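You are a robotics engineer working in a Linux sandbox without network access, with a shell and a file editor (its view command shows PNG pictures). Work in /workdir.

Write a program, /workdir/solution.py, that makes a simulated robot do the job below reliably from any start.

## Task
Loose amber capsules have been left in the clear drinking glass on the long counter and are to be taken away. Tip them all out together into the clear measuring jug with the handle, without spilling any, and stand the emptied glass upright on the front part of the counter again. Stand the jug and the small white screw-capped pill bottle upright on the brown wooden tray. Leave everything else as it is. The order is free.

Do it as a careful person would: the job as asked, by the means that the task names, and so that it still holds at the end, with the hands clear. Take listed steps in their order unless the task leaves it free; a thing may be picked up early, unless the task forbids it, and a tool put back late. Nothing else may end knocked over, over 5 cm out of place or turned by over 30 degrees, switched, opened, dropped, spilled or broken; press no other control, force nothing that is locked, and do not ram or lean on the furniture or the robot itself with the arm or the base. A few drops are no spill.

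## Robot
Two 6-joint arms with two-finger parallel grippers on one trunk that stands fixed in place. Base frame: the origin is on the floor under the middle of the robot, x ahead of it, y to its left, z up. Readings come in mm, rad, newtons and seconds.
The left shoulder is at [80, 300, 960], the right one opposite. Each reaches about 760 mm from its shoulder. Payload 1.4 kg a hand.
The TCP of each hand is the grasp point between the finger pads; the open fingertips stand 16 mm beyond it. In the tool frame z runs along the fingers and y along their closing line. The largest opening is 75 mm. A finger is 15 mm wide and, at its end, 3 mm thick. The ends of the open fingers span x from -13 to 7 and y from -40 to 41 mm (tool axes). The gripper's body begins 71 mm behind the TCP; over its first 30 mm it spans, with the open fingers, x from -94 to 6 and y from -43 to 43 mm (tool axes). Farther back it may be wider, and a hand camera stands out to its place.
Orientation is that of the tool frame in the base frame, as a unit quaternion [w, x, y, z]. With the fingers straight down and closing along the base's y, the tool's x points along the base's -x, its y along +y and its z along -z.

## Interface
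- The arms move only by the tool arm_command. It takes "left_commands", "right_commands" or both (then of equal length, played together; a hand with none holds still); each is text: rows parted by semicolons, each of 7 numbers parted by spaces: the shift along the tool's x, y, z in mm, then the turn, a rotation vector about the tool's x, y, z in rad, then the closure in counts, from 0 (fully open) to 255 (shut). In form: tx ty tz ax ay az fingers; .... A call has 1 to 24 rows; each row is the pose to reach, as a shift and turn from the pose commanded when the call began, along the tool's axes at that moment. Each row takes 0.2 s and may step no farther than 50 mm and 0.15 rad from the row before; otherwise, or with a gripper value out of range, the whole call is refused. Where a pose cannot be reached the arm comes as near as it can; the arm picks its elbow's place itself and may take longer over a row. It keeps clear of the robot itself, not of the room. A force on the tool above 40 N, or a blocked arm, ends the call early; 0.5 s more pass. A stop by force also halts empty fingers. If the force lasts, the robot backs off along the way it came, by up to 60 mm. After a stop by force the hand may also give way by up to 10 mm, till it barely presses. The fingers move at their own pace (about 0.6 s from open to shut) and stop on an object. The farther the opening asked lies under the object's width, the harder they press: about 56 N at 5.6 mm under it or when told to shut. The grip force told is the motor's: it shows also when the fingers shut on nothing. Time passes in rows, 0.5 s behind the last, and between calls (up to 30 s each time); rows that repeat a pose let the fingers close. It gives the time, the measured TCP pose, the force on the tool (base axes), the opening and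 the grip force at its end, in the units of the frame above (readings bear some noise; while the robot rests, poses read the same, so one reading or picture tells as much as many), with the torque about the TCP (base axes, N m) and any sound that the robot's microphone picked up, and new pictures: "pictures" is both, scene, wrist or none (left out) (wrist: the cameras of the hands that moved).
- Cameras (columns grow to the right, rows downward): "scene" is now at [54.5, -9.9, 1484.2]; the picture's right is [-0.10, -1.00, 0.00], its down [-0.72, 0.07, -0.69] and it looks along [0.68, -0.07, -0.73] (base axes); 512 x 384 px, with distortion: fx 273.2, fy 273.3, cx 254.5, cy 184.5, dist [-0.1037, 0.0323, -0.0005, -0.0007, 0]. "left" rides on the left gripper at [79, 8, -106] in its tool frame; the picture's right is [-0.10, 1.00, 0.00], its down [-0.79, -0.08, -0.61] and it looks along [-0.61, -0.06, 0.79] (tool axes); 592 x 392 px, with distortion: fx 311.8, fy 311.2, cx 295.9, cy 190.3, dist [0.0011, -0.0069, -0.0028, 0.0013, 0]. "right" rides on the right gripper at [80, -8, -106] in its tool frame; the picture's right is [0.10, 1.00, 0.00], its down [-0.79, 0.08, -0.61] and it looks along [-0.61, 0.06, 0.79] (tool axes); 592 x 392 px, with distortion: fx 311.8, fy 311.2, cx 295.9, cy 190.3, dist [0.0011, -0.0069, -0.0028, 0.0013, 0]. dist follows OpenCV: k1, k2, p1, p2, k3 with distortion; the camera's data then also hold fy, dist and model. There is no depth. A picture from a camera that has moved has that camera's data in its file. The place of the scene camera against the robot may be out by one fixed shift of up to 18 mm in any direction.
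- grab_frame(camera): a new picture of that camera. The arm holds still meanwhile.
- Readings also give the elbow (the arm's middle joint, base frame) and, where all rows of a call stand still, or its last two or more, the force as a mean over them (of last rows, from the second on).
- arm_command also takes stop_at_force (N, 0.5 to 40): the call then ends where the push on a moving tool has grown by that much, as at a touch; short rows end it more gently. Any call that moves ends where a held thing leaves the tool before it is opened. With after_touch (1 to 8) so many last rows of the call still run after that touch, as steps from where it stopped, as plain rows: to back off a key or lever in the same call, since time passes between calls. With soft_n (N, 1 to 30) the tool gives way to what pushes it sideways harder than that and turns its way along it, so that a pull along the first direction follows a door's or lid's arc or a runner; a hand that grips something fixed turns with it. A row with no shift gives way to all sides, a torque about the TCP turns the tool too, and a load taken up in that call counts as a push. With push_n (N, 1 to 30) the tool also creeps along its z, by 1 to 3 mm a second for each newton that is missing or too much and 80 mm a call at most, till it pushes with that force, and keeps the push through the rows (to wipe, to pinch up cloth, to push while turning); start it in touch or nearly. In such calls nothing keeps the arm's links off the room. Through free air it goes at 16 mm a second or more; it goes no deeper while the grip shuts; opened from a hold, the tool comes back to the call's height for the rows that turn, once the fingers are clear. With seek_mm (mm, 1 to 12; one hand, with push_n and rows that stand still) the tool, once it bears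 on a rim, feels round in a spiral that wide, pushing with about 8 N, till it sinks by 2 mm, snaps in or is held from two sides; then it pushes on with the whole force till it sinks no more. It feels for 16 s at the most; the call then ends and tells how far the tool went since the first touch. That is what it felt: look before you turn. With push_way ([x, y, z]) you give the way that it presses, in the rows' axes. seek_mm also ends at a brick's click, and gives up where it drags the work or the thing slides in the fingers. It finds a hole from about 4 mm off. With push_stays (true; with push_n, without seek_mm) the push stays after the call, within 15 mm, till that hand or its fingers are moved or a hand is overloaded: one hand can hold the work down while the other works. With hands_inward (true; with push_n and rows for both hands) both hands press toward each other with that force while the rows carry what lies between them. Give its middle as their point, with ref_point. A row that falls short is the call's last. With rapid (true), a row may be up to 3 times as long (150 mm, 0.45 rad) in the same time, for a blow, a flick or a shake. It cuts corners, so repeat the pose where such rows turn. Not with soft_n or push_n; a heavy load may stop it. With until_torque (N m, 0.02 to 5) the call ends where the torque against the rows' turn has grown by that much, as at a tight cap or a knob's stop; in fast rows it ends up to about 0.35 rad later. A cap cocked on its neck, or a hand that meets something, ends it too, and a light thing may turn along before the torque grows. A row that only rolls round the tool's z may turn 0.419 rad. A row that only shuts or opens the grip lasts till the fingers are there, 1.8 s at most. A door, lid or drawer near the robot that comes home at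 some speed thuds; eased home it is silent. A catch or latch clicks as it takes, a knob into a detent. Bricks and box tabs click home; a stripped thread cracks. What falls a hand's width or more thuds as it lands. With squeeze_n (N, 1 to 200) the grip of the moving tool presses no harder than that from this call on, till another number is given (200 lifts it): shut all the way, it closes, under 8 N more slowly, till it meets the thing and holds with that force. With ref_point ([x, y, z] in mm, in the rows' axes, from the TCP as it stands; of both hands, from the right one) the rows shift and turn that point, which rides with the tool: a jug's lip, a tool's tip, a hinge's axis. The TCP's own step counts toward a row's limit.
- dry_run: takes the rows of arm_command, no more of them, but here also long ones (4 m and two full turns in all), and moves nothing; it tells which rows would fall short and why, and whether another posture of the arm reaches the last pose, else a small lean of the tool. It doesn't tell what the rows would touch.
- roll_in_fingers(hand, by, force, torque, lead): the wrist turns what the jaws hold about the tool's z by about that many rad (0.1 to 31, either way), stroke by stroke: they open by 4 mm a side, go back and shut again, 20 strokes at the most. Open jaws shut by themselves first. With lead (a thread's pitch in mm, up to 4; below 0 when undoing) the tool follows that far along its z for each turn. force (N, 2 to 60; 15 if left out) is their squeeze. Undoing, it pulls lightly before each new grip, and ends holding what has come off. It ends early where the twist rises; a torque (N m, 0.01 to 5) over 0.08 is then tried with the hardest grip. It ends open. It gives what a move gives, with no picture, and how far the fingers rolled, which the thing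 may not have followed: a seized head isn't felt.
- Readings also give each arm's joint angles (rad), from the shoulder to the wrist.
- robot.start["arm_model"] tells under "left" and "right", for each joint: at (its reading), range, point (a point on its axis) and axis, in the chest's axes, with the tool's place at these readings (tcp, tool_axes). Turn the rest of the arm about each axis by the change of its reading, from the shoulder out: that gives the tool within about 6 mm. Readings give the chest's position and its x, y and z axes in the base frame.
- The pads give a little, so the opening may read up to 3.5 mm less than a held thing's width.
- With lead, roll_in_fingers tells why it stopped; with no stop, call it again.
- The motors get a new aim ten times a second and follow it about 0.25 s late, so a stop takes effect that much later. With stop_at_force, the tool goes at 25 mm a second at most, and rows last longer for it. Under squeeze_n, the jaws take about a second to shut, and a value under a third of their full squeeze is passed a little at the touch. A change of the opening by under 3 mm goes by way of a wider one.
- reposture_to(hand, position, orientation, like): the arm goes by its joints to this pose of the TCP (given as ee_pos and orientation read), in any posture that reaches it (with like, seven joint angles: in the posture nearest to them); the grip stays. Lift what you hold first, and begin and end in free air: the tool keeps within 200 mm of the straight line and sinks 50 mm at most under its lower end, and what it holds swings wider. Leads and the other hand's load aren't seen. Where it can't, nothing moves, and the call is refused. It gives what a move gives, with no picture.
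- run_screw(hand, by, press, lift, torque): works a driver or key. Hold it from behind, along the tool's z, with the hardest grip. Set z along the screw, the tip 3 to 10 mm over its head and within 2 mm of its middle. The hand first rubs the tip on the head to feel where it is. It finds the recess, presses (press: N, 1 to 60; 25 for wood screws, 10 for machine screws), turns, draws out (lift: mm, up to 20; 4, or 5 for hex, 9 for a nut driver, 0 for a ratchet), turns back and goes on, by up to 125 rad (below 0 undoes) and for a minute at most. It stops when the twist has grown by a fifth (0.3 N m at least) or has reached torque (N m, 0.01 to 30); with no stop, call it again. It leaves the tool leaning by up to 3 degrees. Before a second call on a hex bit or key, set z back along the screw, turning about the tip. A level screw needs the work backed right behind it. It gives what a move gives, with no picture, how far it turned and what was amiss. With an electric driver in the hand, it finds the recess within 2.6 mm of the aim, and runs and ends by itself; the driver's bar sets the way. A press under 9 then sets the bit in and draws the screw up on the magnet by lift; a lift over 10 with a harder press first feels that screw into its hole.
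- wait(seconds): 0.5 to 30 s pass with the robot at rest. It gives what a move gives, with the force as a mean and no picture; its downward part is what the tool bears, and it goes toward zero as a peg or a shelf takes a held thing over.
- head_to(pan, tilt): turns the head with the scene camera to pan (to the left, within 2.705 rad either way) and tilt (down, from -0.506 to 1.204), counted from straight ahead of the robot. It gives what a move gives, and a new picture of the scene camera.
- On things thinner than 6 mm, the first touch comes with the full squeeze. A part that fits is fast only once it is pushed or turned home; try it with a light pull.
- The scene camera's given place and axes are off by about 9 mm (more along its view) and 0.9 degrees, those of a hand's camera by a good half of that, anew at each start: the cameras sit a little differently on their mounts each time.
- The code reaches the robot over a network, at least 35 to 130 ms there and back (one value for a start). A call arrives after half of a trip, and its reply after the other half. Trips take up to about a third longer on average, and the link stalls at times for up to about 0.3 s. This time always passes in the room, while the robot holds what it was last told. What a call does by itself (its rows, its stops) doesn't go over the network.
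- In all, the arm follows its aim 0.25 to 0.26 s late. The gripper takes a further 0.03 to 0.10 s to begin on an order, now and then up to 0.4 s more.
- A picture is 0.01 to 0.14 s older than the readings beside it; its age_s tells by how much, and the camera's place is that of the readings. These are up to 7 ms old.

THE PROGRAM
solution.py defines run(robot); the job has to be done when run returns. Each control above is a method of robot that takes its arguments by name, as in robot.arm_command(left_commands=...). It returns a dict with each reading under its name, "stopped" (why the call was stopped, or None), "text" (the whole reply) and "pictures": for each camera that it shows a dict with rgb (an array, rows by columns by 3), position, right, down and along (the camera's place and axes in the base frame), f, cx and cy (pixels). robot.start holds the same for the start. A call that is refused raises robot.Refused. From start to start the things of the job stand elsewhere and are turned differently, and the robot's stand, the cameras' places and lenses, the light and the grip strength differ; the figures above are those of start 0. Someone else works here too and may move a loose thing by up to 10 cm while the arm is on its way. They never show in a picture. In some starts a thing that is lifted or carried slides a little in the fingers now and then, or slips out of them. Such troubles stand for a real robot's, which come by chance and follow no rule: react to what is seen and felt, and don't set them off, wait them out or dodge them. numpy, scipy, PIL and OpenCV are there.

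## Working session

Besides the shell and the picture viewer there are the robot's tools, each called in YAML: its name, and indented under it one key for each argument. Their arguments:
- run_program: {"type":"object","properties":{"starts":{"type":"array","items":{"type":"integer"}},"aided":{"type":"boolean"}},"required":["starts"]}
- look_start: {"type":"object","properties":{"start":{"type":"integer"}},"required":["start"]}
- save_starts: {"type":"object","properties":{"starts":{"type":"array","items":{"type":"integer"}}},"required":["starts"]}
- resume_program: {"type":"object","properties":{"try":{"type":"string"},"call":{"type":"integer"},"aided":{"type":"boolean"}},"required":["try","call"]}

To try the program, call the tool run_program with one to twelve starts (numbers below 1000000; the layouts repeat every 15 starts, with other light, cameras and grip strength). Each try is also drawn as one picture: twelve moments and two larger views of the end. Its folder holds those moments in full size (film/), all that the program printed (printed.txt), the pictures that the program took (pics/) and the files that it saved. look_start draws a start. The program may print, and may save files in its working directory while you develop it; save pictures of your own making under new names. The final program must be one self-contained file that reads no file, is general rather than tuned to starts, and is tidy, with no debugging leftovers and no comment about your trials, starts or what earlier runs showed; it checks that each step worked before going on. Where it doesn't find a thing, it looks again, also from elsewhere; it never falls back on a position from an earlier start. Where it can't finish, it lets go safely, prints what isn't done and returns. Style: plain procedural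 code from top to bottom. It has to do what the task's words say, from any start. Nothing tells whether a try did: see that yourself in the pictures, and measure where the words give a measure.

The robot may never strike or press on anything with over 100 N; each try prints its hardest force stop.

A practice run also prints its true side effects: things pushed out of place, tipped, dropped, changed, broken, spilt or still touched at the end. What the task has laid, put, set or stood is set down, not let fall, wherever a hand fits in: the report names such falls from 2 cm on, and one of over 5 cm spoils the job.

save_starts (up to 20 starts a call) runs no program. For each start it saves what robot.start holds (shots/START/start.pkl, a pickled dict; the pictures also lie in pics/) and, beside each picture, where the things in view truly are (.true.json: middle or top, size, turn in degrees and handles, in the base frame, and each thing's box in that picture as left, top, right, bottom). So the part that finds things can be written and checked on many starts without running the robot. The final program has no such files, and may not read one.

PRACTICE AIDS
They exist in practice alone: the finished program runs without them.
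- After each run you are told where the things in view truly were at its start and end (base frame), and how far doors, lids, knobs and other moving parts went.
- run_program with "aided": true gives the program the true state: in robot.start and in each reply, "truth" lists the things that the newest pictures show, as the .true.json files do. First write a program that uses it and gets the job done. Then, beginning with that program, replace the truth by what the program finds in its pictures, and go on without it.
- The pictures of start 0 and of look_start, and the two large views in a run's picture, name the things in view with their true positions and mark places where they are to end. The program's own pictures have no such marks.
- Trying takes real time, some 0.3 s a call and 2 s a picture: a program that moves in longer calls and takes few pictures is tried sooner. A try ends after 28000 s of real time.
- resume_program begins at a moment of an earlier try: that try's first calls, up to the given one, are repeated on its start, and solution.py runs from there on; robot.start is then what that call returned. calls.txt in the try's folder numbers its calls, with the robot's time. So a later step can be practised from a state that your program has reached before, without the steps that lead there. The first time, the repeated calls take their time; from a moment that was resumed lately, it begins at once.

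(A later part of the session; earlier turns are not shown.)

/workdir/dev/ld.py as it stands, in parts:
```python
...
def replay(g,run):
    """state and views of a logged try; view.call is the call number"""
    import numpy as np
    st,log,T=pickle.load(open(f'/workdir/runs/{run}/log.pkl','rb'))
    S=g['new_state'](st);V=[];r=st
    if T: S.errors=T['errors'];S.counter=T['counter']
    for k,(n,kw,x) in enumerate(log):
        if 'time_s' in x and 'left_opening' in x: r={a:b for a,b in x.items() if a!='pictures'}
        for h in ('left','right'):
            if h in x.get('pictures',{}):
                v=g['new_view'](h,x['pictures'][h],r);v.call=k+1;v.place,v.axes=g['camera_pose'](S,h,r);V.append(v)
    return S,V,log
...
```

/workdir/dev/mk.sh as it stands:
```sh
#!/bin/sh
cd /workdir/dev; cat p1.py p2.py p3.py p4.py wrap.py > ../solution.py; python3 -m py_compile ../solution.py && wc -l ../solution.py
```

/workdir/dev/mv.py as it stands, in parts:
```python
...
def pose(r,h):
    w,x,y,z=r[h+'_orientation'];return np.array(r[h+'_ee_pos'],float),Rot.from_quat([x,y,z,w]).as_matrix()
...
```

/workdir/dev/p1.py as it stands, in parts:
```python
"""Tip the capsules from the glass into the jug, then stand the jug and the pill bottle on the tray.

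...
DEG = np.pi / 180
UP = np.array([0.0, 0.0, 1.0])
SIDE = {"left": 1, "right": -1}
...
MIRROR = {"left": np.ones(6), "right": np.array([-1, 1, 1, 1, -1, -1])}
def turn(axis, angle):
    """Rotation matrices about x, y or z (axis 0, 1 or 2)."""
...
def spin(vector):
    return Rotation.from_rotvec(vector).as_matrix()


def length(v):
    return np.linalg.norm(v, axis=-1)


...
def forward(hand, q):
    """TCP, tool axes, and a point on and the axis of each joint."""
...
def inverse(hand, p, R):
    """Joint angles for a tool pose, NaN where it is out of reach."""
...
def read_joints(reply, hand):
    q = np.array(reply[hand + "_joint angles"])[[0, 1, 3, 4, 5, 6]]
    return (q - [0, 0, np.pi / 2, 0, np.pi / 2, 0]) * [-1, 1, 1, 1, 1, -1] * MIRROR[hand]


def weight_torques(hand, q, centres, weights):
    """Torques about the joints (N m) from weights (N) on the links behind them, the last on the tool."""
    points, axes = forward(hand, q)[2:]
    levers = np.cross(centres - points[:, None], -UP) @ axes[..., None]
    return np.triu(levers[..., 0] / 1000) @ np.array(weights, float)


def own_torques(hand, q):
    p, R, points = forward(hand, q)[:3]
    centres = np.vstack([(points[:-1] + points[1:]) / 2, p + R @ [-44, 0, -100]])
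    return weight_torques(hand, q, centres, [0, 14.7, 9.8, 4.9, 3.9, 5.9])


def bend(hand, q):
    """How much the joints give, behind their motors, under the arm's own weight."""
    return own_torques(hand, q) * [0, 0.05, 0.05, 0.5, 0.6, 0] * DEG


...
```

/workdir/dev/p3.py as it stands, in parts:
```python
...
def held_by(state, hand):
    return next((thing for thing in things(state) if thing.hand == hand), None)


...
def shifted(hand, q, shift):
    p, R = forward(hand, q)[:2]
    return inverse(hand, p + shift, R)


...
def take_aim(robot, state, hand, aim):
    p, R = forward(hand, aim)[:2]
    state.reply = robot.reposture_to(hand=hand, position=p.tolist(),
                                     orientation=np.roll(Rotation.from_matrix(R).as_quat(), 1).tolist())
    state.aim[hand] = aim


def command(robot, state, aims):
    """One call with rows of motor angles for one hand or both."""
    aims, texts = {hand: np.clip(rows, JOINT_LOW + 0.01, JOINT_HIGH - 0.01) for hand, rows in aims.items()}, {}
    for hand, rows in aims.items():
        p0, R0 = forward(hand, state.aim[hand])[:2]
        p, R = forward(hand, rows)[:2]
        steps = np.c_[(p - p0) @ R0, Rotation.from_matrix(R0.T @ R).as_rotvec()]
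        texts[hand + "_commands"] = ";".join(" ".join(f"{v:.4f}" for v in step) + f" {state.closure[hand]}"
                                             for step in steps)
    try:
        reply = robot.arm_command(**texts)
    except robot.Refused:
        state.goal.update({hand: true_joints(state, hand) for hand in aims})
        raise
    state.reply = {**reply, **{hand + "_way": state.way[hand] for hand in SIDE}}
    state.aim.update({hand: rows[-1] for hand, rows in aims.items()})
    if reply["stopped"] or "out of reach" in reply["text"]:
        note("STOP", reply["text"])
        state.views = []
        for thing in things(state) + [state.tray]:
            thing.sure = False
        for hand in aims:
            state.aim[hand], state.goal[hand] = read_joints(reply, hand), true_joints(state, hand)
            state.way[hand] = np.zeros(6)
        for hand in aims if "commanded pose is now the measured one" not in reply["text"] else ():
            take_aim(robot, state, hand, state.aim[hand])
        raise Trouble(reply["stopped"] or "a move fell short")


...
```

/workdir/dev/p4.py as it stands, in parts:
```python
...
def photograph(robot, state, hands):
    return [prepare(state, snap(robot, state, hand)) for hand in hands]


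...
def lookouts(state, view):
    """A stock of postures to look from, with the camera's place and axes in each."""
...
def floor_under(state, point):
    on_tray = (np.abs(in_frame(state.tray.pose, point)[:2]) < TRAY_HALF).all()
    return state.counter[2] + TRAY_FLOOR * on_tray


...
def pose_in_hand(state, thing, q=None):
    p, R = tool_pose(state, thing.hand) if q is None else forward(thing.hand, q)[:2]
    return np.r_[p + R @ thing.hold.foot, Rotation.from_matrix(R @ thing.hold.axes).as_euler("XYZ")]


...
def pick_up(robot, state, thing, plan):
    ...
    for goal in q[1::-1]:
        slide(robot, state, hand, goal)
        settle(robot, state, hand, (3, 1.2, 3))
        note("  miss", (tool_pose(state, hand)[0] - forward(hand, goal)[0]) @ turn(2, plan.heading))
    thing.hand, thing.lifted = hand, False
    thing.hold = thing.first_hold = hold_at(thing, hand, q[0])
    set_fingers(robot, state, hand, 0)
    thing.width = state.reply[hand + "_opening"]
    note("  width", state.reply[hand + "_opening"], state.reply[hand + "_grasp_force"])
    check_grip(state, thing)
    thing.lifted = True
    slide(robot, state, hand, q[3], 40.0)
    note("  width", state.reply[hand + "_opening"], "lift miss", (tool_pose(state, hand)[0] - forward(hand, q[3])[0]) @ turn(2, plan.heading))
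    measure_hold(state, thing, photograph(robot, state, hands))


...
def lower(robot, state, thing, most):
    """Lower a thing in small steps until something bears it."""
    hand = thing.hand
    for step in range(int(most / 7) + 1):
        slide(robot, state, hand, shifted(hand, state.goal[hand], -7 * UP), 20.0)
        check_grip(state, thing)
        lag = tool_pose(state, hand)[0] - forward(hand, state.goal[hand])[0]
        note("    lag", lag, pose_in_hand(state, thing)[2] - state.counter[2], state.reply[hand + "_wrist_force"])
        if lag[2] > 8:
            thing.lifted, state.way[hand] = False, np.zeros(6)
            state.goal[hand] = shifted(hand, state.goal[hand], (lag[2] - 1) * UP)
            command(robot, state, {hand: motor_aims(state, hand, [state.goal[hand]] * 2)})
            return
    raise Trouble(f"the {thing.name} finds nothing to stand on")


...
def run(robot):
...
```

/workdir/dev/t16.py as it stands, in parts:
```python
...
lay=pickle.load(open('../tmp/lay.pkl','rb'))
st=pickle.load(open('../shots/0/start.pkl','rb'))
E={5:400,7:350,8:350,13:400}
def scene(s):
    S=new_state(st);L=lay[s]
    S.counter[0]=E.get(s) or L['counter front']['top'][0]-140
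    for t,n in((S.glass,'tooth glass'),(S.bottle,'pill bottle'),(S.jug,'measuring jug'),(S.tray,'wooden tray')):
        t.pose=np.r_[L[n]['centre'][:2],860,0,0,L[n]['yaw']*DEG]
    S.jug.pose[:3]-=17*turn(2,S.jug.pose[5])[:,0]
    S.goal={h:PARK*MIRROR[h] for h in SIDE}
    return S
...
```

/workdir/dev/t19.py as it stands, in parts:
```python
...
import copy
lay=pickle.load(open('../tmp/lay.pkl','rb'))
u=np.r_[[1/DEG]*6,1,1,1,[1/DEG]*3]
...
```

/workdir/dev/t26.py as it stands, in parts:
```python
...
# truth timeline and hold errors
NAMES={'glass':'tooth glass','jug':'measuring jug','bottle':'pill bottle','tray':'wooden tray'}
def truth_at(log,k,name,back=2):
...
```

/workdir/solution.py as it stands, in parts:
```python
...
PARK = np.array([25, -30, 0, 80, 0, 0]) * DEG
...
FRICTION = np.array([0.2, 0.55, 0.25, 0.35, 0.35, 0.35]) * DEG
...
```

```bash
cd /workdir/dev; cat > mock.py <<'E'
from ld import *
load('1234')
import traceback
lay=pickle.load(open('../tmp/lay.pkl','rb'));st=pickle.load(open('../shots/0/start.pkl','rb'));E={5:400,7:350,8:350,13:400}
VERB=len(sys.argv)>2
def note(*a):
    if VERB or a[0] in('TROUBLE','pick','put'): print(*a)
def keep(s): pass
class Mock:
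    class Refused(Exception): pass
    def __init__(s,event=None):
        s.start=st;s.q={h:read_joints(st,h) for h in SIDE};s.aim={h:forward(h,s.q[h])[:2] for h in SIDE};s.op={h:75. for h in SIDE};s.n=0;s.event=event;s.rng=np.random.default_rng(1)
    def reply(s,stopped=None):
        r=dict(stopped=stopped,text='',pictures={})
        for h in SIDE:
            q=s.q[h]*MIRROR[h]*[-1,1,1,1,1,-1]+[0,0,np.pi/2,0,np.pi/2,0];r[h+'_joint angles']=np.insert(q,2,0);r[h+'_opening']=s.op[h];r[h+'_grasp_force']=0;r[h+'_wrist_force']=[0,0,0]
        return r
    def grab_frame(s,camera): s.n+=1;return dict(pictures={camera:st['pictures'][camera]})
    def wait(s,seconds): return s.reply()
    def reposture_to(s,hand,position,orientation):
        s.aim[hand]=np.array(position),Rotation.from_quat(np.roll(orientation,-1)).as_matrix();s.q[hand]=inverse(hand,*s.aim[hand]);return s.reply()
    def arm_command(s,**kw):
        s.n+=1;stopped=None
        for h in SIDE:
            if h+'_commands' not in kw: continue
            rows=np.array([[float(v) for v in x.split()] for x in kw[h+'_commands'].split(';')]);assert len(rows)<=24 and np.isfinite(rows).all()
            d=np.diff(np.vstack([np.zeros(6),rows[:,:6]]),axis=0);RR=spin(np.vstack([np.zeros(3),rows[:,3:6]]))
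            assert length(d[:,:3]).max()<=50 and Rotation.from_matrix(np.swapaxes(RR[:-1],1,2)@RR[1:]).magnitude().max()<=.15,(length(d[:,:3]).max(),d)
            p0,R0=s.aim[h];th=held_by(S,h)
            for row in rows:
                s.aim[h]=p0+R0@row[:3],R0@spin(row[3:6]);a=inverse(h,s.aim[h][0]+s.rng.normal(0,.8,3),s.aim[h][1]);assert np.isfinite(a).all()
                load=np.zeros(6)
                if th and s.op[h]>1:
                    p,R=forward(h,s.q[h])[:2];load=weight_torques(h,s.q[h],np.tile(p+R@(th.hold.foot+42*th.hold.axes[:,2]),(6,1)),[0]*5+[th.weight])
                f=FRICTION+FRICTION_PER_NM*np.abs(own_torques(h,a)+load);a=a+SOFTNESS*load;s.q[h]=np.clip(s.q[h],a-f,a+f)
                if th and s.op[h]>1:
                    ft=pose_in_hand(S,th,s.q[h]+bend(h,s.q[h]))[:3];under=floor_under(S,ft)-ft[2]
                    if under>0: s.q[h]=shifted(h,s.q[h],under*UP)
            want=75*(1-rows[-1,6]/255)
            if want>1: s.op[h]=want
            elif s.op[h] in(75,) or abs(s.op[h]-48)<.4: s.op[h]={'glass':68.,'jug':7.,'bottle':51.}[th.name]
            if th and s.event and th.name==s.event[0] and th.lifted and len(rows)>7 and pose_in_hand(S,th,s.q[h])[2]>915:
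                s.op[h]=s.event[1];stopped='left the tool' if s.event[1]<1 else None;s.event=None
        return s.reply(stopped)
def survey(robot,state):
    global S;S=state;L=lay[K];S.counter[0]=E.get(K) or L['counter front']['top'][0]-140
    for t,n in((S.glass,'tooth glass'),(S.bottle,'pill bottle'),(S.jug,'measuring jug'),(S.tray,'wooden tray')): t.pose=np.r_[L[n]['centre'][:2],860,0,0,L[n]['yaw']*DEG]
    S.jug.pose[:3]-=17*turn(2,S.jug.pose[5])[:,0]
    for h in SIDE: S.goal[h]=PARK*MIRROR[h];take_aim(robot,S,h,S.goal[h])
    S.views=photograph(robot,S,SIDE);S.lookouts={v.hand:lookouts(S,v) for v in S.views}
def update(state,thing,views,*a): return 2
def find_handle(*a): return True
def refine(shape,views,pose,*a): return pose,.3,1
def capsules_in(*a): return 0,1
for k,spec in enumerate(sys.argv[1].split(',')):
    K=int(spec.split(':')[0]);ev=spec.split(':')[1:];m=Mock((ev[0],float(ev[1])) if ev else None);t=time.time();print('== layout',spec)
    try: run(m)
    except Exception: traceback.print_exc()
    print('calls',m.n,'%.0fs'%(time.time()-t))
E
timeout 550 python3 mock.py 0,3:bottle:42,5:jug:0.1,12:glass:0.1 2>&1 | cut -c1-200
```

```text
== layout 0
pick glass left 37.09259132873416 [-25.97  29.38   9.13  14.48  49.84 -45.39] -3.6984698838031527
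put glass left [505. 410. 860.] 13.88466768525817 [ 13.88  11.24  40.57 -20.81   0.    -0.  ] -2.2447361521520452
pick jug right 53.89584199119906 [ 36.26  36.11 -20.17  22.31  14.02 -15.44] 14.230038505072217
put jug right [ 520.35 -422.38  867.  ] -14.887598180232503 [-5.75 10.81 14.28 12.17 -7.3   0.89] 14.779104355471082
pick bottle right 54.61972779969886 [ 54.62  57.56 -36.02   9.46  -0.     0.  ] 14.5
put bottle right [ 484.63 -219.85  867.  ] 10.689272209708525 [ 10.69   5.19  44.62 -18.81  -0.     0.  ] 15.0
All done.
calls 127 13s
== layout 3:bottle:42
pick glass left -10.229008287359525 [-10.23  26.5   19.02 -14.52  -0.     0.  ] -2.454980248230622
put glass left [585. 210. 860.] -9.727578551401603 [ -9.73  25.04  21.27 -15.31  -0.    -0.  ] -0.8401765718053751
pick jug right 34.49852678223052 [ 27.57  38.27 -23.44  22.29   5.54   0.46] 13.8
put jug right [ 583.77 -155.24  867.  ] 15.450047879595203 [ 7.69 25.24 -4.84 16.77  6.2  -0.05] 14.0
pick bottle left 14.036243467926479 [14.04 36.28 -3.01  4.74 -0.    0.  ] -0.8808883292226561
put bottle left [525.  50. 860.] -28.26400414852393 [-28.26  26.26  12.89  -1.15  -0.     0.  ] -0.49262492541143826
pick bottle right 37.64682989831827 [37.65 36.34 -3.12  4.78  0.    0.  ] 14.611736596188793
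put bottle right [ 591.77 -307.81  867.  ] -0.8411690160593696 [-0.84 26.39 10.94  0.67  0.    0.  ] 15.0
All done.
calls 159 15s
== layout 5:jug:0.1
pick glass left -10.762537223142463 [-10.76  17.67  32.03 -18.7    0.    -0.  ] -2.3963546782518357
put glass left [505. 250. 860.] -6.410840020232449 [ -6.41   9.19  43.1  -21.29   0.    -0.  ] -0.8659713640247724
pick jug right 36.303338088857714 [ 29.31  37.07 -21.48  21.53   5.59   0.42] 14.408318591384427
put jug right [ 466.52 -344.81  867.  ] -6.289976498279761 [-17.41  -3.43  29.46  11.4    8.87  -2.1 ] 14.608318591384426
Trying again: left the tool
TROUBLE left the tool
pick jug right 28.702080229387782 [ 20.85  26.49 -10.45  30.1    5.45  -0.33] 14.52715639122646
put jug right [ 466.52 -344.81  867.  ] -6.289976498279761 [-16.79   1.95  18.74  25.67   7.29  -2.26] 14.52715639122646
pick bottle left 12.641103300472029 [ 12.64  18.89  29.21 -17.1    0.    -0.  ] 14.325467074800567
put bottle left [ 479.22 -199.64  867.  ] -60.00216711848542 [-47.75  50.55 -24.75   5.78 -10.48   6.38] 14.825467074800567
All done.
calls 146 14s
== layout 12:glass:0.1
pick glass left -23.301719858842603 [-23.3   20.99  27.31 -17.3   -0.     0.  ] -2.611777380913649
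Trying again: left the tool
TROUBLE left the tool
pick glass left -23.422850046048406 [-23.42  21.23  26.96 -17.19   0.    -0.  ] -2.611777380913636
put glass left [505. 170. 860.] -16.284922471883405 [-16.28  12.23  39.31 -20.54  -0.     0.  ] -1.0348675820270723
pick jug right 57.79791732776467 [ 29.14  24.83  -8.72  33.48  19.5  -26.74] 13.419960911913677
put jug right [ 528.26 -468.88  867.  ] -19.83271341771753 [-11.55  21.07  -4.34  29.44  -5.76   0.65] 13.943559687511975
pick bottle left 12.689412136483991 [12.69 13.92 30.24 -6.16  0.   -0.  ] -0.48839461155395403
put bottle left [505.  10. 860.] -33.09169993868244 [-33.09  26.89  11.93  -0.82  -0.    -0.  ] -0.1001312077427561
pick bottle right 35.53345872013264 [35.53 28.61  9.29  0.1  -0.   -0.  ] 14.611736596188802
put bottle right [ 530.92 -316.13  867.  ] -1.9614854636441423 [-1.96 14.49 27.67 -4.16 -0.    0.  ] 15.0
All done.
calls 180 23s
```

```bash
cd /workdir/dev; python3 -c "
import pickle;lay=pickle.load(open('../tmp/lay.pkl','rb'))
for s in (0,1,2,3,9,12): print(s,lay[s].get('counter front'))"; ./mk.sh; cd ..; python3 -c "import solution"
```

```text
0 {'name': 'counter front', 'top': [540.0, 90.0, 860.0], 'size': [1200.0, 240.0], 'yaw': -90.0}
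1 {'name': 'counter front', 'top': [490.0, 140.0, 860.0], 'size': [1200.0, 240.0], 'yaw': -90.0}
2 {'name': 'counter front', 'top': [590.0, 90.0, 860.0], 'size': [1200.0, 240.0], 'yaw': -90.0}
3 {'name': 'counter front', 'top': [590.0, 140.0, 860.0], 'size': [1200.0, 240.0], 'yaw': -90.0}
9 {'name': 'counter front', 'top': [490.0, 140.0, 860.0], 'size': [1200.0, 240.0], 'yaw': -90.0}
12 {'name': 'counter front', 'top': [540.0, 40.0, 860.0], 'size': [1200.0, 240.0], 'yaw': -90.0}
1551 ../solution.py
```

run_program:
  starts: [4,5,10,11,12,14,2,6]
  aided: true

```text
start 4: the program ran to its end; ended at 466 s after 217 calls; force stops 0; side effects: none; picture: runs/009_start4/film.png
truly, at the start (base frame, mm): tooth glass middle [589.0, 173.0, 910.0], turned -149.0 degrees; measuring jug middle [552.0, 29.0, 932.0], turned -171.0 degrees; wooden tray middle [567.0, -293.0, 877.0], turned 92.0 degrees; pill bottle middle [446.0, 377.0, 908.0], turned -138.0 degrees; lid middle [446.0, 377.0, 950.0], turned -138.0 degrees; face cloth middle [740.0, -367.0, 871.0]; hairbrush middle [711.0, 320.0, 880.0], turned -85.0 degrees; right counter door middle [440.0, -315.0, 477.0], turned to 0.0 degrees (shut 0.0, open 100.0); toothbrush middle [805.0, -195.0, 868.0], turned -84.0 degrees; sponge middle [750.0, -30.0, 876.0]; counter top drawer middle [650.0, 90.0, 698.0], slid to 0.0 (shut 0.0, open 430.0)
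truly, at the end (base frame, mm): tooth glass middle [520.0, 213.0, 910.0], turned -143.0 degrees; measuring jug middle [561.0, -393.0, 940.0], turned 146.0 degrees; counter front top [540.0, 90.0, 860.0], turned -90.0 degrees; wooden tray middle [567.0, -293.0, 877.0], turned 92.0 degrees; pill bottle middle [570.0, -211.0, 916.0], turned 165.0 degrees; lid middle [570.0, -211.0, 958.0], turned 165.0 degrees
truly, parts that move: right counter door turns from 0 (shut) to 100 (open) degrees: 0 at the start, 0 to 0 on the way, 0 at the end; counter top drawer slides from 0 (shut) to 430 (open) mm: 0 at the start, 0 to 0 on the way, 0 at the end; hair dryer switch slides from 0 (shut) to 14 (open) mm: -0 at the start, -0 to -0 on the way, -0 at the end; counter middle drawer slides from 0 (shut) to 430 (open) mm: 0 at the start, 0 to 0 on the way, 0 at the end; make-up mirror glass turns from -60 (shut) to 60 (open) degrees: -0 at the start, -0 to -0 on the way, -0 at the end; toothbrush button slides from 0 (shut) to 2 (open) mm: -0 at the start, -0 to -0 on the way, -0 at the end; left counter door turns from 0 (shut) to 100 (open) degrees: 0 at the start, 0 to 0 on the way, 0 at the end
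All done.
real 1057 s, cpu 133 s

start 5: the program ran to its end; ended at 419 s after 185 calls; force stops 0; side effects: none; picture: runs/009_start5/film.png
truly, at the start (base frame, mm): tooth glass middle [544.0, 208.0, 910.0], turned -145.0 degrees; measuring jug middle [554.0, 49.0, 932.0], turned -5.0 degrees; wooden tray middle [470.0, -305.0, 877.0], turned 85.0 degrees; pill bottle middle [546.0, 409.0, 908.0], turned -61.0 degrees; lid middle [546.0, 409.0, 950.0], turned -61.0 degrees; hairbrush middle [711.0, 320.0, 880.0], turned -85.0 degrees; counter top drawer middle [650.0, 90.0, 698.0], slid to 0.0 (shut 0.0, open 430.0); comb middle [815.0, 210.0, 862.0], turned -98.0 degrees; right counter door middle [440.0, -315.0, 477.0], turned to 0.0 degrees (shut 0.0, open 100.0); face cloth middle [740.0, -367.0, 871.0]
truly, at the end (base frame, mm): tooth glass middle [522.0, 258.0, 910.0], turned -140.0 degrees; measuring jug middle [473.0, -424.0, 940.0], turned -53.0 degrees; counter front top [540.0, 90.0, 860.0], turned -90.0 degrees; wooden tray middle [470.0, -305.0, 877.0], turned 85.0 degrees; pill bottle middle [483.0, -209.0, 916.0], turned -132.0 degrees; lid middle [482.0, -209.0, 958.0], turned -132.0 degrees
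truly, parts that move: counter top drawer slides from 0 (shut) to 430 (open) mm: 0 at the start, 0 to 0 on the way, 0 at the end; right counter door turns from 0 (shut) to 100 (open) degrees: 0 at the start, 0 to 0 on the way, 0 at the end; hair dryer switch slides from 0 (shut) to 14 (open) mm: -0 at the start, -0 to -0 on the way, -0 at the end; counter middle drawer slides from 0 (shut) to 430 (open) mm: 0 at the start, 0 to 0 on the way, 0 at the end; make-up mirror glass turns from -60 (shut) to 60 (open) degrees: -0 at the start, -0 to -0 on the way, -0 at the end; left counter door turns from 0 (shut) to 100 (open) degrees: 0 at the start, 0 to 0 on the way, 0 at the end
All done.
real 958 s, cpu 121 s

start 10: the program ran to its end; ended at 395 s after 177 calls; force stops 0; side effects: none; picture: runs/009_start10/film.png
truly, at the start (base frame, mm): tooth glass middle [619.0, 200.0, 910.0], turned -19.0 degrees; measuring jug middle [581.0, 12.0, 932.0], turned -50.0 degrees; counter front top [590.0, 90.0, 860.0], turned -90.0 degrees; wooden tray middle [604.0, -204.0, 877.0], turned 3.0 degrees; pill bottle middle [597.0, 413.0, 908.0], turned 100.0 degrees; lid middle [597.0, 413.0, 950.0], turned 100.0 degrees; hairbrush middle [761.0, 320.0, 880.0], turned -85.0 degrees; counter top drawer middle [700.0, 90.0, 698.0], slid to 0.0 (shut 0.0, open 430.0); right counter door middle [490.0, -315.0, 477.0], turned to 0.0 degrees (shut 0.0, open 100.0)
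truly, at the end (base frame, mm): tooth glass middle [607.0, 200.0, 910.0], turned -16.0 degrees; measuring jug middle [663.0, -218.0, 940.0], turned -52.0 degrees; counter front top [590.0, 90.0, 860.0], turned -90.0 degrees; wooden tray middle [604.0, -204.0, 877.0], turned 3.0 degrees; pill bottle middle [495.0, -212.0, 916.0], turned 29.0 degrees; lid middle [495.0, -212.0, 958.0], turned 29.0 degrees
truly, parts that move: counter top drawer slides from 0 (shut) to 430 (open) mm: 0 at the start, 0 to 0 on the way, 0 at the end; right counter door turns from 0 (shut) to 100 (open) degrees: 0 at the start, 0 to 0 on the way, 0 at the end; make-up mirror glass turns from -60 (shut) to 60 (open) degrees: -0 at the start, -0 to -0 on the way, -0 at the end; hair dryer switch slides from 0 (shut) to 14 (open) mm: -0 at the start, -0 to -0 on the way, -0 at the end; counter middle drawer slides from 0 (shut) to 430 (open) mm: 0 at the start, 0 to 0 on the way, 0 at the end; toothbrush button slides from 0 (shut) to 2 (open) mm: -0 at the start, -0 to -0 on the way, -0 at the end; left counter door turns from 0 (shut) to 100 (open) degrees: 0 at the start, 0 to 0 on the way, 0 at the end
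All done.
real 876 s, cpu 116 s

start 11: the program ran to its end; ended at 391 s after 179 calls; force stops 0; side effects: none; picture: runs/009_start11/film.png
truly, at the start (base frame, mm): tooth glass middle [426.0, 201.0, 910.0], turned 68.0 degrees; measuring jug middle [478.0, 53.0, 932.0], turned -4.0 degrees; counter front top [490.0, 90.0, 860.0], turned -90.0 degrees; wooden tray middle [445.0, -229.0, 877.0], turned -76.0 degrees; pill bottle middle [458.0, 346.0, 908.0], turned 33.0 degrees; lid middle [458.0, 346.0, 950.0], turned 33.0 degrees; hairbrush middle [661.0, 320.0, 880.0], turned -85.0 degrees; face cloth middle [690.0, -367.0, 871.0]; counter top drawer middle [600.0, 90.0, 698.0], slid to 0.0 (shut 0.0, open 430.0); right counter door middle [390.0, -315.0, 477.0], turned to 0.0 degrees (shut 0.0, open 100.0)
truly, at the end (base frame, mm): tooth glass middle [441.0, 199.0, 910.0], turned 65.0 degrees; measuring jug middle [483.0, -343.0, 940.0], turned -53.0 degrees; counter front top [490.0, 90.0, 860.0], turned -90.0 degrees; wooden tray middle [445.0, -229.0, 877.0], turned -76.0 degrees; pill bottle middle [434.0, -153.0, 916.0], turned -29.0 degrees; lid middle [434.0, -153.0, 958.0], turned -29.0 degrees
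truly, parts that move: counter top drawer slides from 0 (shut) to 430 (open) mm: 0 at the start, 0 to 0 on the way, 0 at the end; right counter door turns from 0 (shut) to 100 (open) degrees: 0 at the start, 0 to 0 on the way, 0 at the end; hair dryer switch slides from 0 (shut) to 14 (open) mm: -0 at the start, -0 to -0 on the way, -0 at the end
All done.
real 920 s, cpu 129 s

start 12: the program ran to its end; ended at 489 s after 222 calls; force stops 0; side effects: none; picture: runs/009_start12/film.png
truly, at the start (base frame, mm): tooth glass middle [529.0, 98.0, 910.0], turned 166.0 degrees; measuring jug middle [530.0, -68.0, 932.0], turned -97.0 degrees; counter front top [540.0, 40.0, 860.0], turned -90.0 degrees; wooden tray middle [530.0, -369.0, 877.0], turned 89.0 degrees; pill bottle middle [513.0, 402.0, 908.0], turned -178.0 degrees; lid middle [513.0, 402.0, 950.0], turned -178.0 degrees; hairbrush middle [711.0, 270.0, 880.0], turned -85.0 degrees; face cloth middle [740.0, -417.0, 871.0]; counter top drawer middle [650.0, 40.0, 698.0], slid to 0.0 (shut 0.0, open 430.0); toothbrush middle [805.0, -245.0, 868.0], turned -84.0 degrees; right counter door middle [440.0, -365.0, 477.0], turned to 0.0 degrees (shut 0.0, open 100.0); sponge middle [750.0, -80.0, 876.0]; left counter door middle [440.0, 445.0, 477.0], turned to 0.0 degrees (shut 0.0, open 100.0); comb middle [815.0, 160.0, 862.0], turned -98.0 degrees
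truly, at the end (base frame, mm): tooth glass middle [521.0, 167.0, 910.0], turned 170.0 degrees; measuring jug middle [515.0, -468.0, 940.0], turned -177.0 degrees; counter front top [540.0, 40.0, 860.0], turned -90.0 degrees; wooden tray middle [530.0, -369.0, 877.0], turned 89.0 degrees; pill bottle middle [536.0, -309.0, 916.0], turned 102.0 degrees; lid middle [536.0, -309.0, 958.0], turned 102.0 degrees
truly, parts that move: counter top drawer slides from 0 (shut) to 430 (open) mm: 0 at the start, 0 to 0 on the way, 0 at the end; right counter door turns from 0 (shut) to 100 (open) degrees: 0 at the start, 0 to 0 on the way, 0 at the end; left counter door turns from 0 (shut) to 100 (open) degrees: 0 at the start, 0 to 0 on the way, 0 at the end; hair dryer switch slides from 0 (shut) to 14 (open) mm: -0 at the start, -0 to -0 on the way, -0 at the end; counter middle drawer slides from 0 (shut) to 430 (open) mm: 0 at the start, 0 to 0 on the way, 0 at the end; make-up mirror glass turns from -60 (shut) to 60 (open) degrees: -0 at the start, -0 to -0 on the way, -0 at the end; soap pump slides from 0 (shut) to 16 (open) mm: -0 at the start, -0 to -0 on the way, -0 at the end
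All done.
real 1085 s, cpu 139 s

start 14: the program ran to its end; ended at 500 s after 224 calls; force stops 0; side effects: none; picture: runs/009_start14/film.png
truly, at the start (base frame, mm): tooth glass middle [560.0, 249.0, 910.0], turned -114.0 degrees; measuring jug middle [594.0, 51.0, 932.0], turned 99.0 degrees; counter front top [540.0, 140.0, 860.0], turned -90.0 degrees; wooden tray middle [495.0, -277.0, 877.0], turned -80.0 degrees; pill bottle middle [464.0, 419.0, 908.0], turned -99.0 degrees; lid middle [464.0, 419.0, 950.0], turned -99.0 degrees; hairbrush middle [711.0, 370.0, 880.0], turned -85.0 degrees; counter top drawer middle [650.0, 140.0, 698.0], slid to 0.0 (shut 0.0, open 430.0); comb middle [815.0, 260.0, 862.0], turned -98.0 degrees; right counter door middle [440.0, -265.0, 477.0], turned to 0.0 degrees (shut 0.0, open 100.0); face cloth middle [740.0, -317.0, 871.0]
truly, at the end (base frame, mm): tooth glass middle [491.0, 247.0, 910.0], turned -114.0 degrees; measuring jug middle [522.0, -328.0, 940.0], turned 31.0 degrees; counter front top [540.0, 140.0, 860.0], turned -90.0 degrees; wooden tray middle [495.0, -277.0, 877.0], turned -80.0 degrees; pill bottle middle [481.0, -174.0, 916.0], turned -164.0 degrees; lid middle [481.0, -174.0, 958.0], turned -164.0 degrees
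truly, parts that move: counter top drawer slides from 0 (shut) to 430 (open) mm: 0 at the start, 0 to 0 on the way, 0 at the end; right counter door turns from 0 (shut) to 100 (open) degrees: 0 at the start, 0 to 0 on the way, 0 at the end; hair dryer switch slides from 0 (shut) to 14 (open) mm: -0 at the start, -0 to -0 on the way, -0 at the end; counter middle drawer slides from 0 (shut) to 430 (open) mm: 0 at the start, 0 to 0 on the way, 0 at the end; make-up mirror glass turns from -60 (shut) to 60 (open) degrees: -0 at the start, -0 to -0 on the way, -0 at the end; left counter door turns from 0 (shut) to 100 (open) degrees: 0 at the start, 0 to 0 on the way, 0 at the end
All done.
real 1085 s, cpu 138 s

start 2: the program ran to its end; ended at 426 s after 189 calls; force stops 0; side effects: none; picture: runs/009_start2/film.png
truly, at the start (base frame, mm): tooth glass middle [591.0, 209.0, 910.0], turned -105.0 degrees; measuring jug middle [618.0, 65.0, 932.0], turned -18.0 degrees; counter front top [590.0, 90.0, 860.0], turned -90.0 degrees; wooden tray middle [588.0, -234.0, 877.0], turned -91.0 degrees; pill bottle middle [621.0, 325.0, 908.0], turned 65.0 degrees; lid middle [621.0, 325.0, 950.0], turned 65.0 degrees; hairbrush middle [761.0, 320.0, 880.0], turned -85.0 degrees; face cloth middle [790.0, -367.0, 871.0]; counter top drawer middle [700.0, 90.0, 698.0], slid to 0.0 (shut 0.0, open 430.0); right counter door middle [490.0, -315.0, 477.0], turned to 0.0 degrees (shut 0.0, open 100.0)
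truly, at the end (base frame, mm): tooth glass middle [540.0, 219.0, 910.0], turned -104.0 degrees; measuring jug middle [600.0, -347.0, 940.0], turned -45.0 degrees; counter front top [590.0, 90.0, 860.0], turned -90.0 degrees; wooden tray middle [588.0, -234.0, 877.0], turned -91.0 degrees; pill bottle middle [594.0, -103.0, 916.0], turned 28.0 degrees
truly, parts that move: counter top drawer slides from 0 (shut) to 430 (open) mm: 0 at the start, 0 to 0 on the way, 0 at the end; right counter door turns from 0 (shut) to 100 (open) degrees: 0 at the start, 0 to 0 on the way, 0 at the end; make-up mirror glass turns from -60 (shut) to 60 (open) degrees: -0 at the start, -0 to -0 on the way, -0 at the end; hair dryer switch slides from 0 (shut) to 14 (open) mm: -0 at the start, -0 to -0 on the way, -0 at the end
All done.
real 950 s, cpu 125 s

start 6: the program ran to its end; ended at 464 s after 216 calls; force stops 0; side effects: none; picture: runs/009_start6/film.png
truly, at the start (base frame, mm): tooth glass middle [560.0, 193.0, 910.0], turned 105.0 degrees; measuring jug middle [531.0, 0.0, 932.0], turned -34.0 degrees; counter front top [540.0, 90.0, 860.0], turned -90.0 degrees; wooden tray middle [550.0, -337.0, 877.0], turned 99.0 degrees; pill bottle middle [547.0, 338.0, 908.0], turned -82.0 degrees; lid middle [547.0, 338.0, 950.0], turned -82.0 degrees; hairbrush middle [711.0, 320.0, 880.0], turned -85.0 degrees; face cloth middle [740.0, -367.0, 871.0]; counter top drawer middle [650.0, 90.0, 698.0], slid to 0.0 (shut 0.0, open 430.0); right counter door middle [440.0, -315.0, 477.0], turned to 0.0 degrees (shut 0.0, open 100.0); toothbrush middle [805.0, -195.0, 868.0], turned -84.0 degrees; comb middle [815.0, 210.0, 862.0], turned -98.0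 degrees; sponge middle [750.0, -30.0, 876.0]
truly, at the end (base frame, mm): tooth glass middle [552.0, 173.0, 910.0], turned 103.0 degrees; measuring jug middle [573.0, -439.0, 940.0], turned -58.0 degrees; counter front top [540.0, 90.0, 860.0], turned -90.0 degrees; wooden tray middle [550.0, -337.0, 877.0], turned 99.0 degrees; pill bottle middle [543.0, -262.0, 916.0], turned -148.0 degrees; lid middle [543.0, -262.0, 958.0], turned -148.0 degrees
truly, parts that move: counter top drawer slides from 0 (shut) to 430 (open) mm: 0 at the start, 0 to 0 on the way, 0 at the end; right counter door turns from 0 (shut) to 100 (open) degrees: 0 at the start, 0 to 0 on the way, 0 at the end; hair dryer switch slides from 0 (shut) to 14 (open) mm: -0 at the start, -0 to -0 on the way, -0 at the end; counter middle drawer slides from 0 (shut) to 430 (open) mm: 0 at the start, 0 to 0 on the way, 0 at the end
All done.
real 1026 s, cpu 125 s
```

```bash
cd /workdir; ls; ls dev; ls runs | tail -30
```

```text
__pycache__
dev
pics
runs
shots
solution.py
start0
tmp
__pycache__
ba1.py
ba2.py
ba3.py
cal.py
cal2.py
cam.py
ed.py
edg.py
exp1.py
k2.py
kin.py
ld.py
mk.sh
mkcases.py
mock.py
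mont.py
mv.py
p1.bak
p1.py
p2.bak
p2.py
p3.bak
p3.py
p4.bak
p4.py
t1.py
t10.py
t11.py
t12.py
t13.py
t14.py
t15.py
t16.py
t17.py
t18.py
t19.py
t2.py
t20.py
t21.py
t22.py
t23.py
t24.py
t25.py
t26.py
t27.py
t28.py
t29.py
t3.py
t30.py
t31.py
t32.py
t33.py
t34.py
t35.py
t36.py
t37.py
t38.py
t39.py
t4.py
t40.py
t5.py
t6.py
t7.py
t8.py
tc.py
wrap.py
002_start0
003_start0
004_start0
004_start6
004_start9
005_start0
005_start12
005_start13
005_start2
006_start1
006_start6
007_start3
007_start4
007_start5
007_start7
008_start0
008_start3
008_start4
008_start5
008_start7
008_start8
009_start10
009_start11
009_start12
009_start14
009_start2
009_start4
009_start5
009_start6
```

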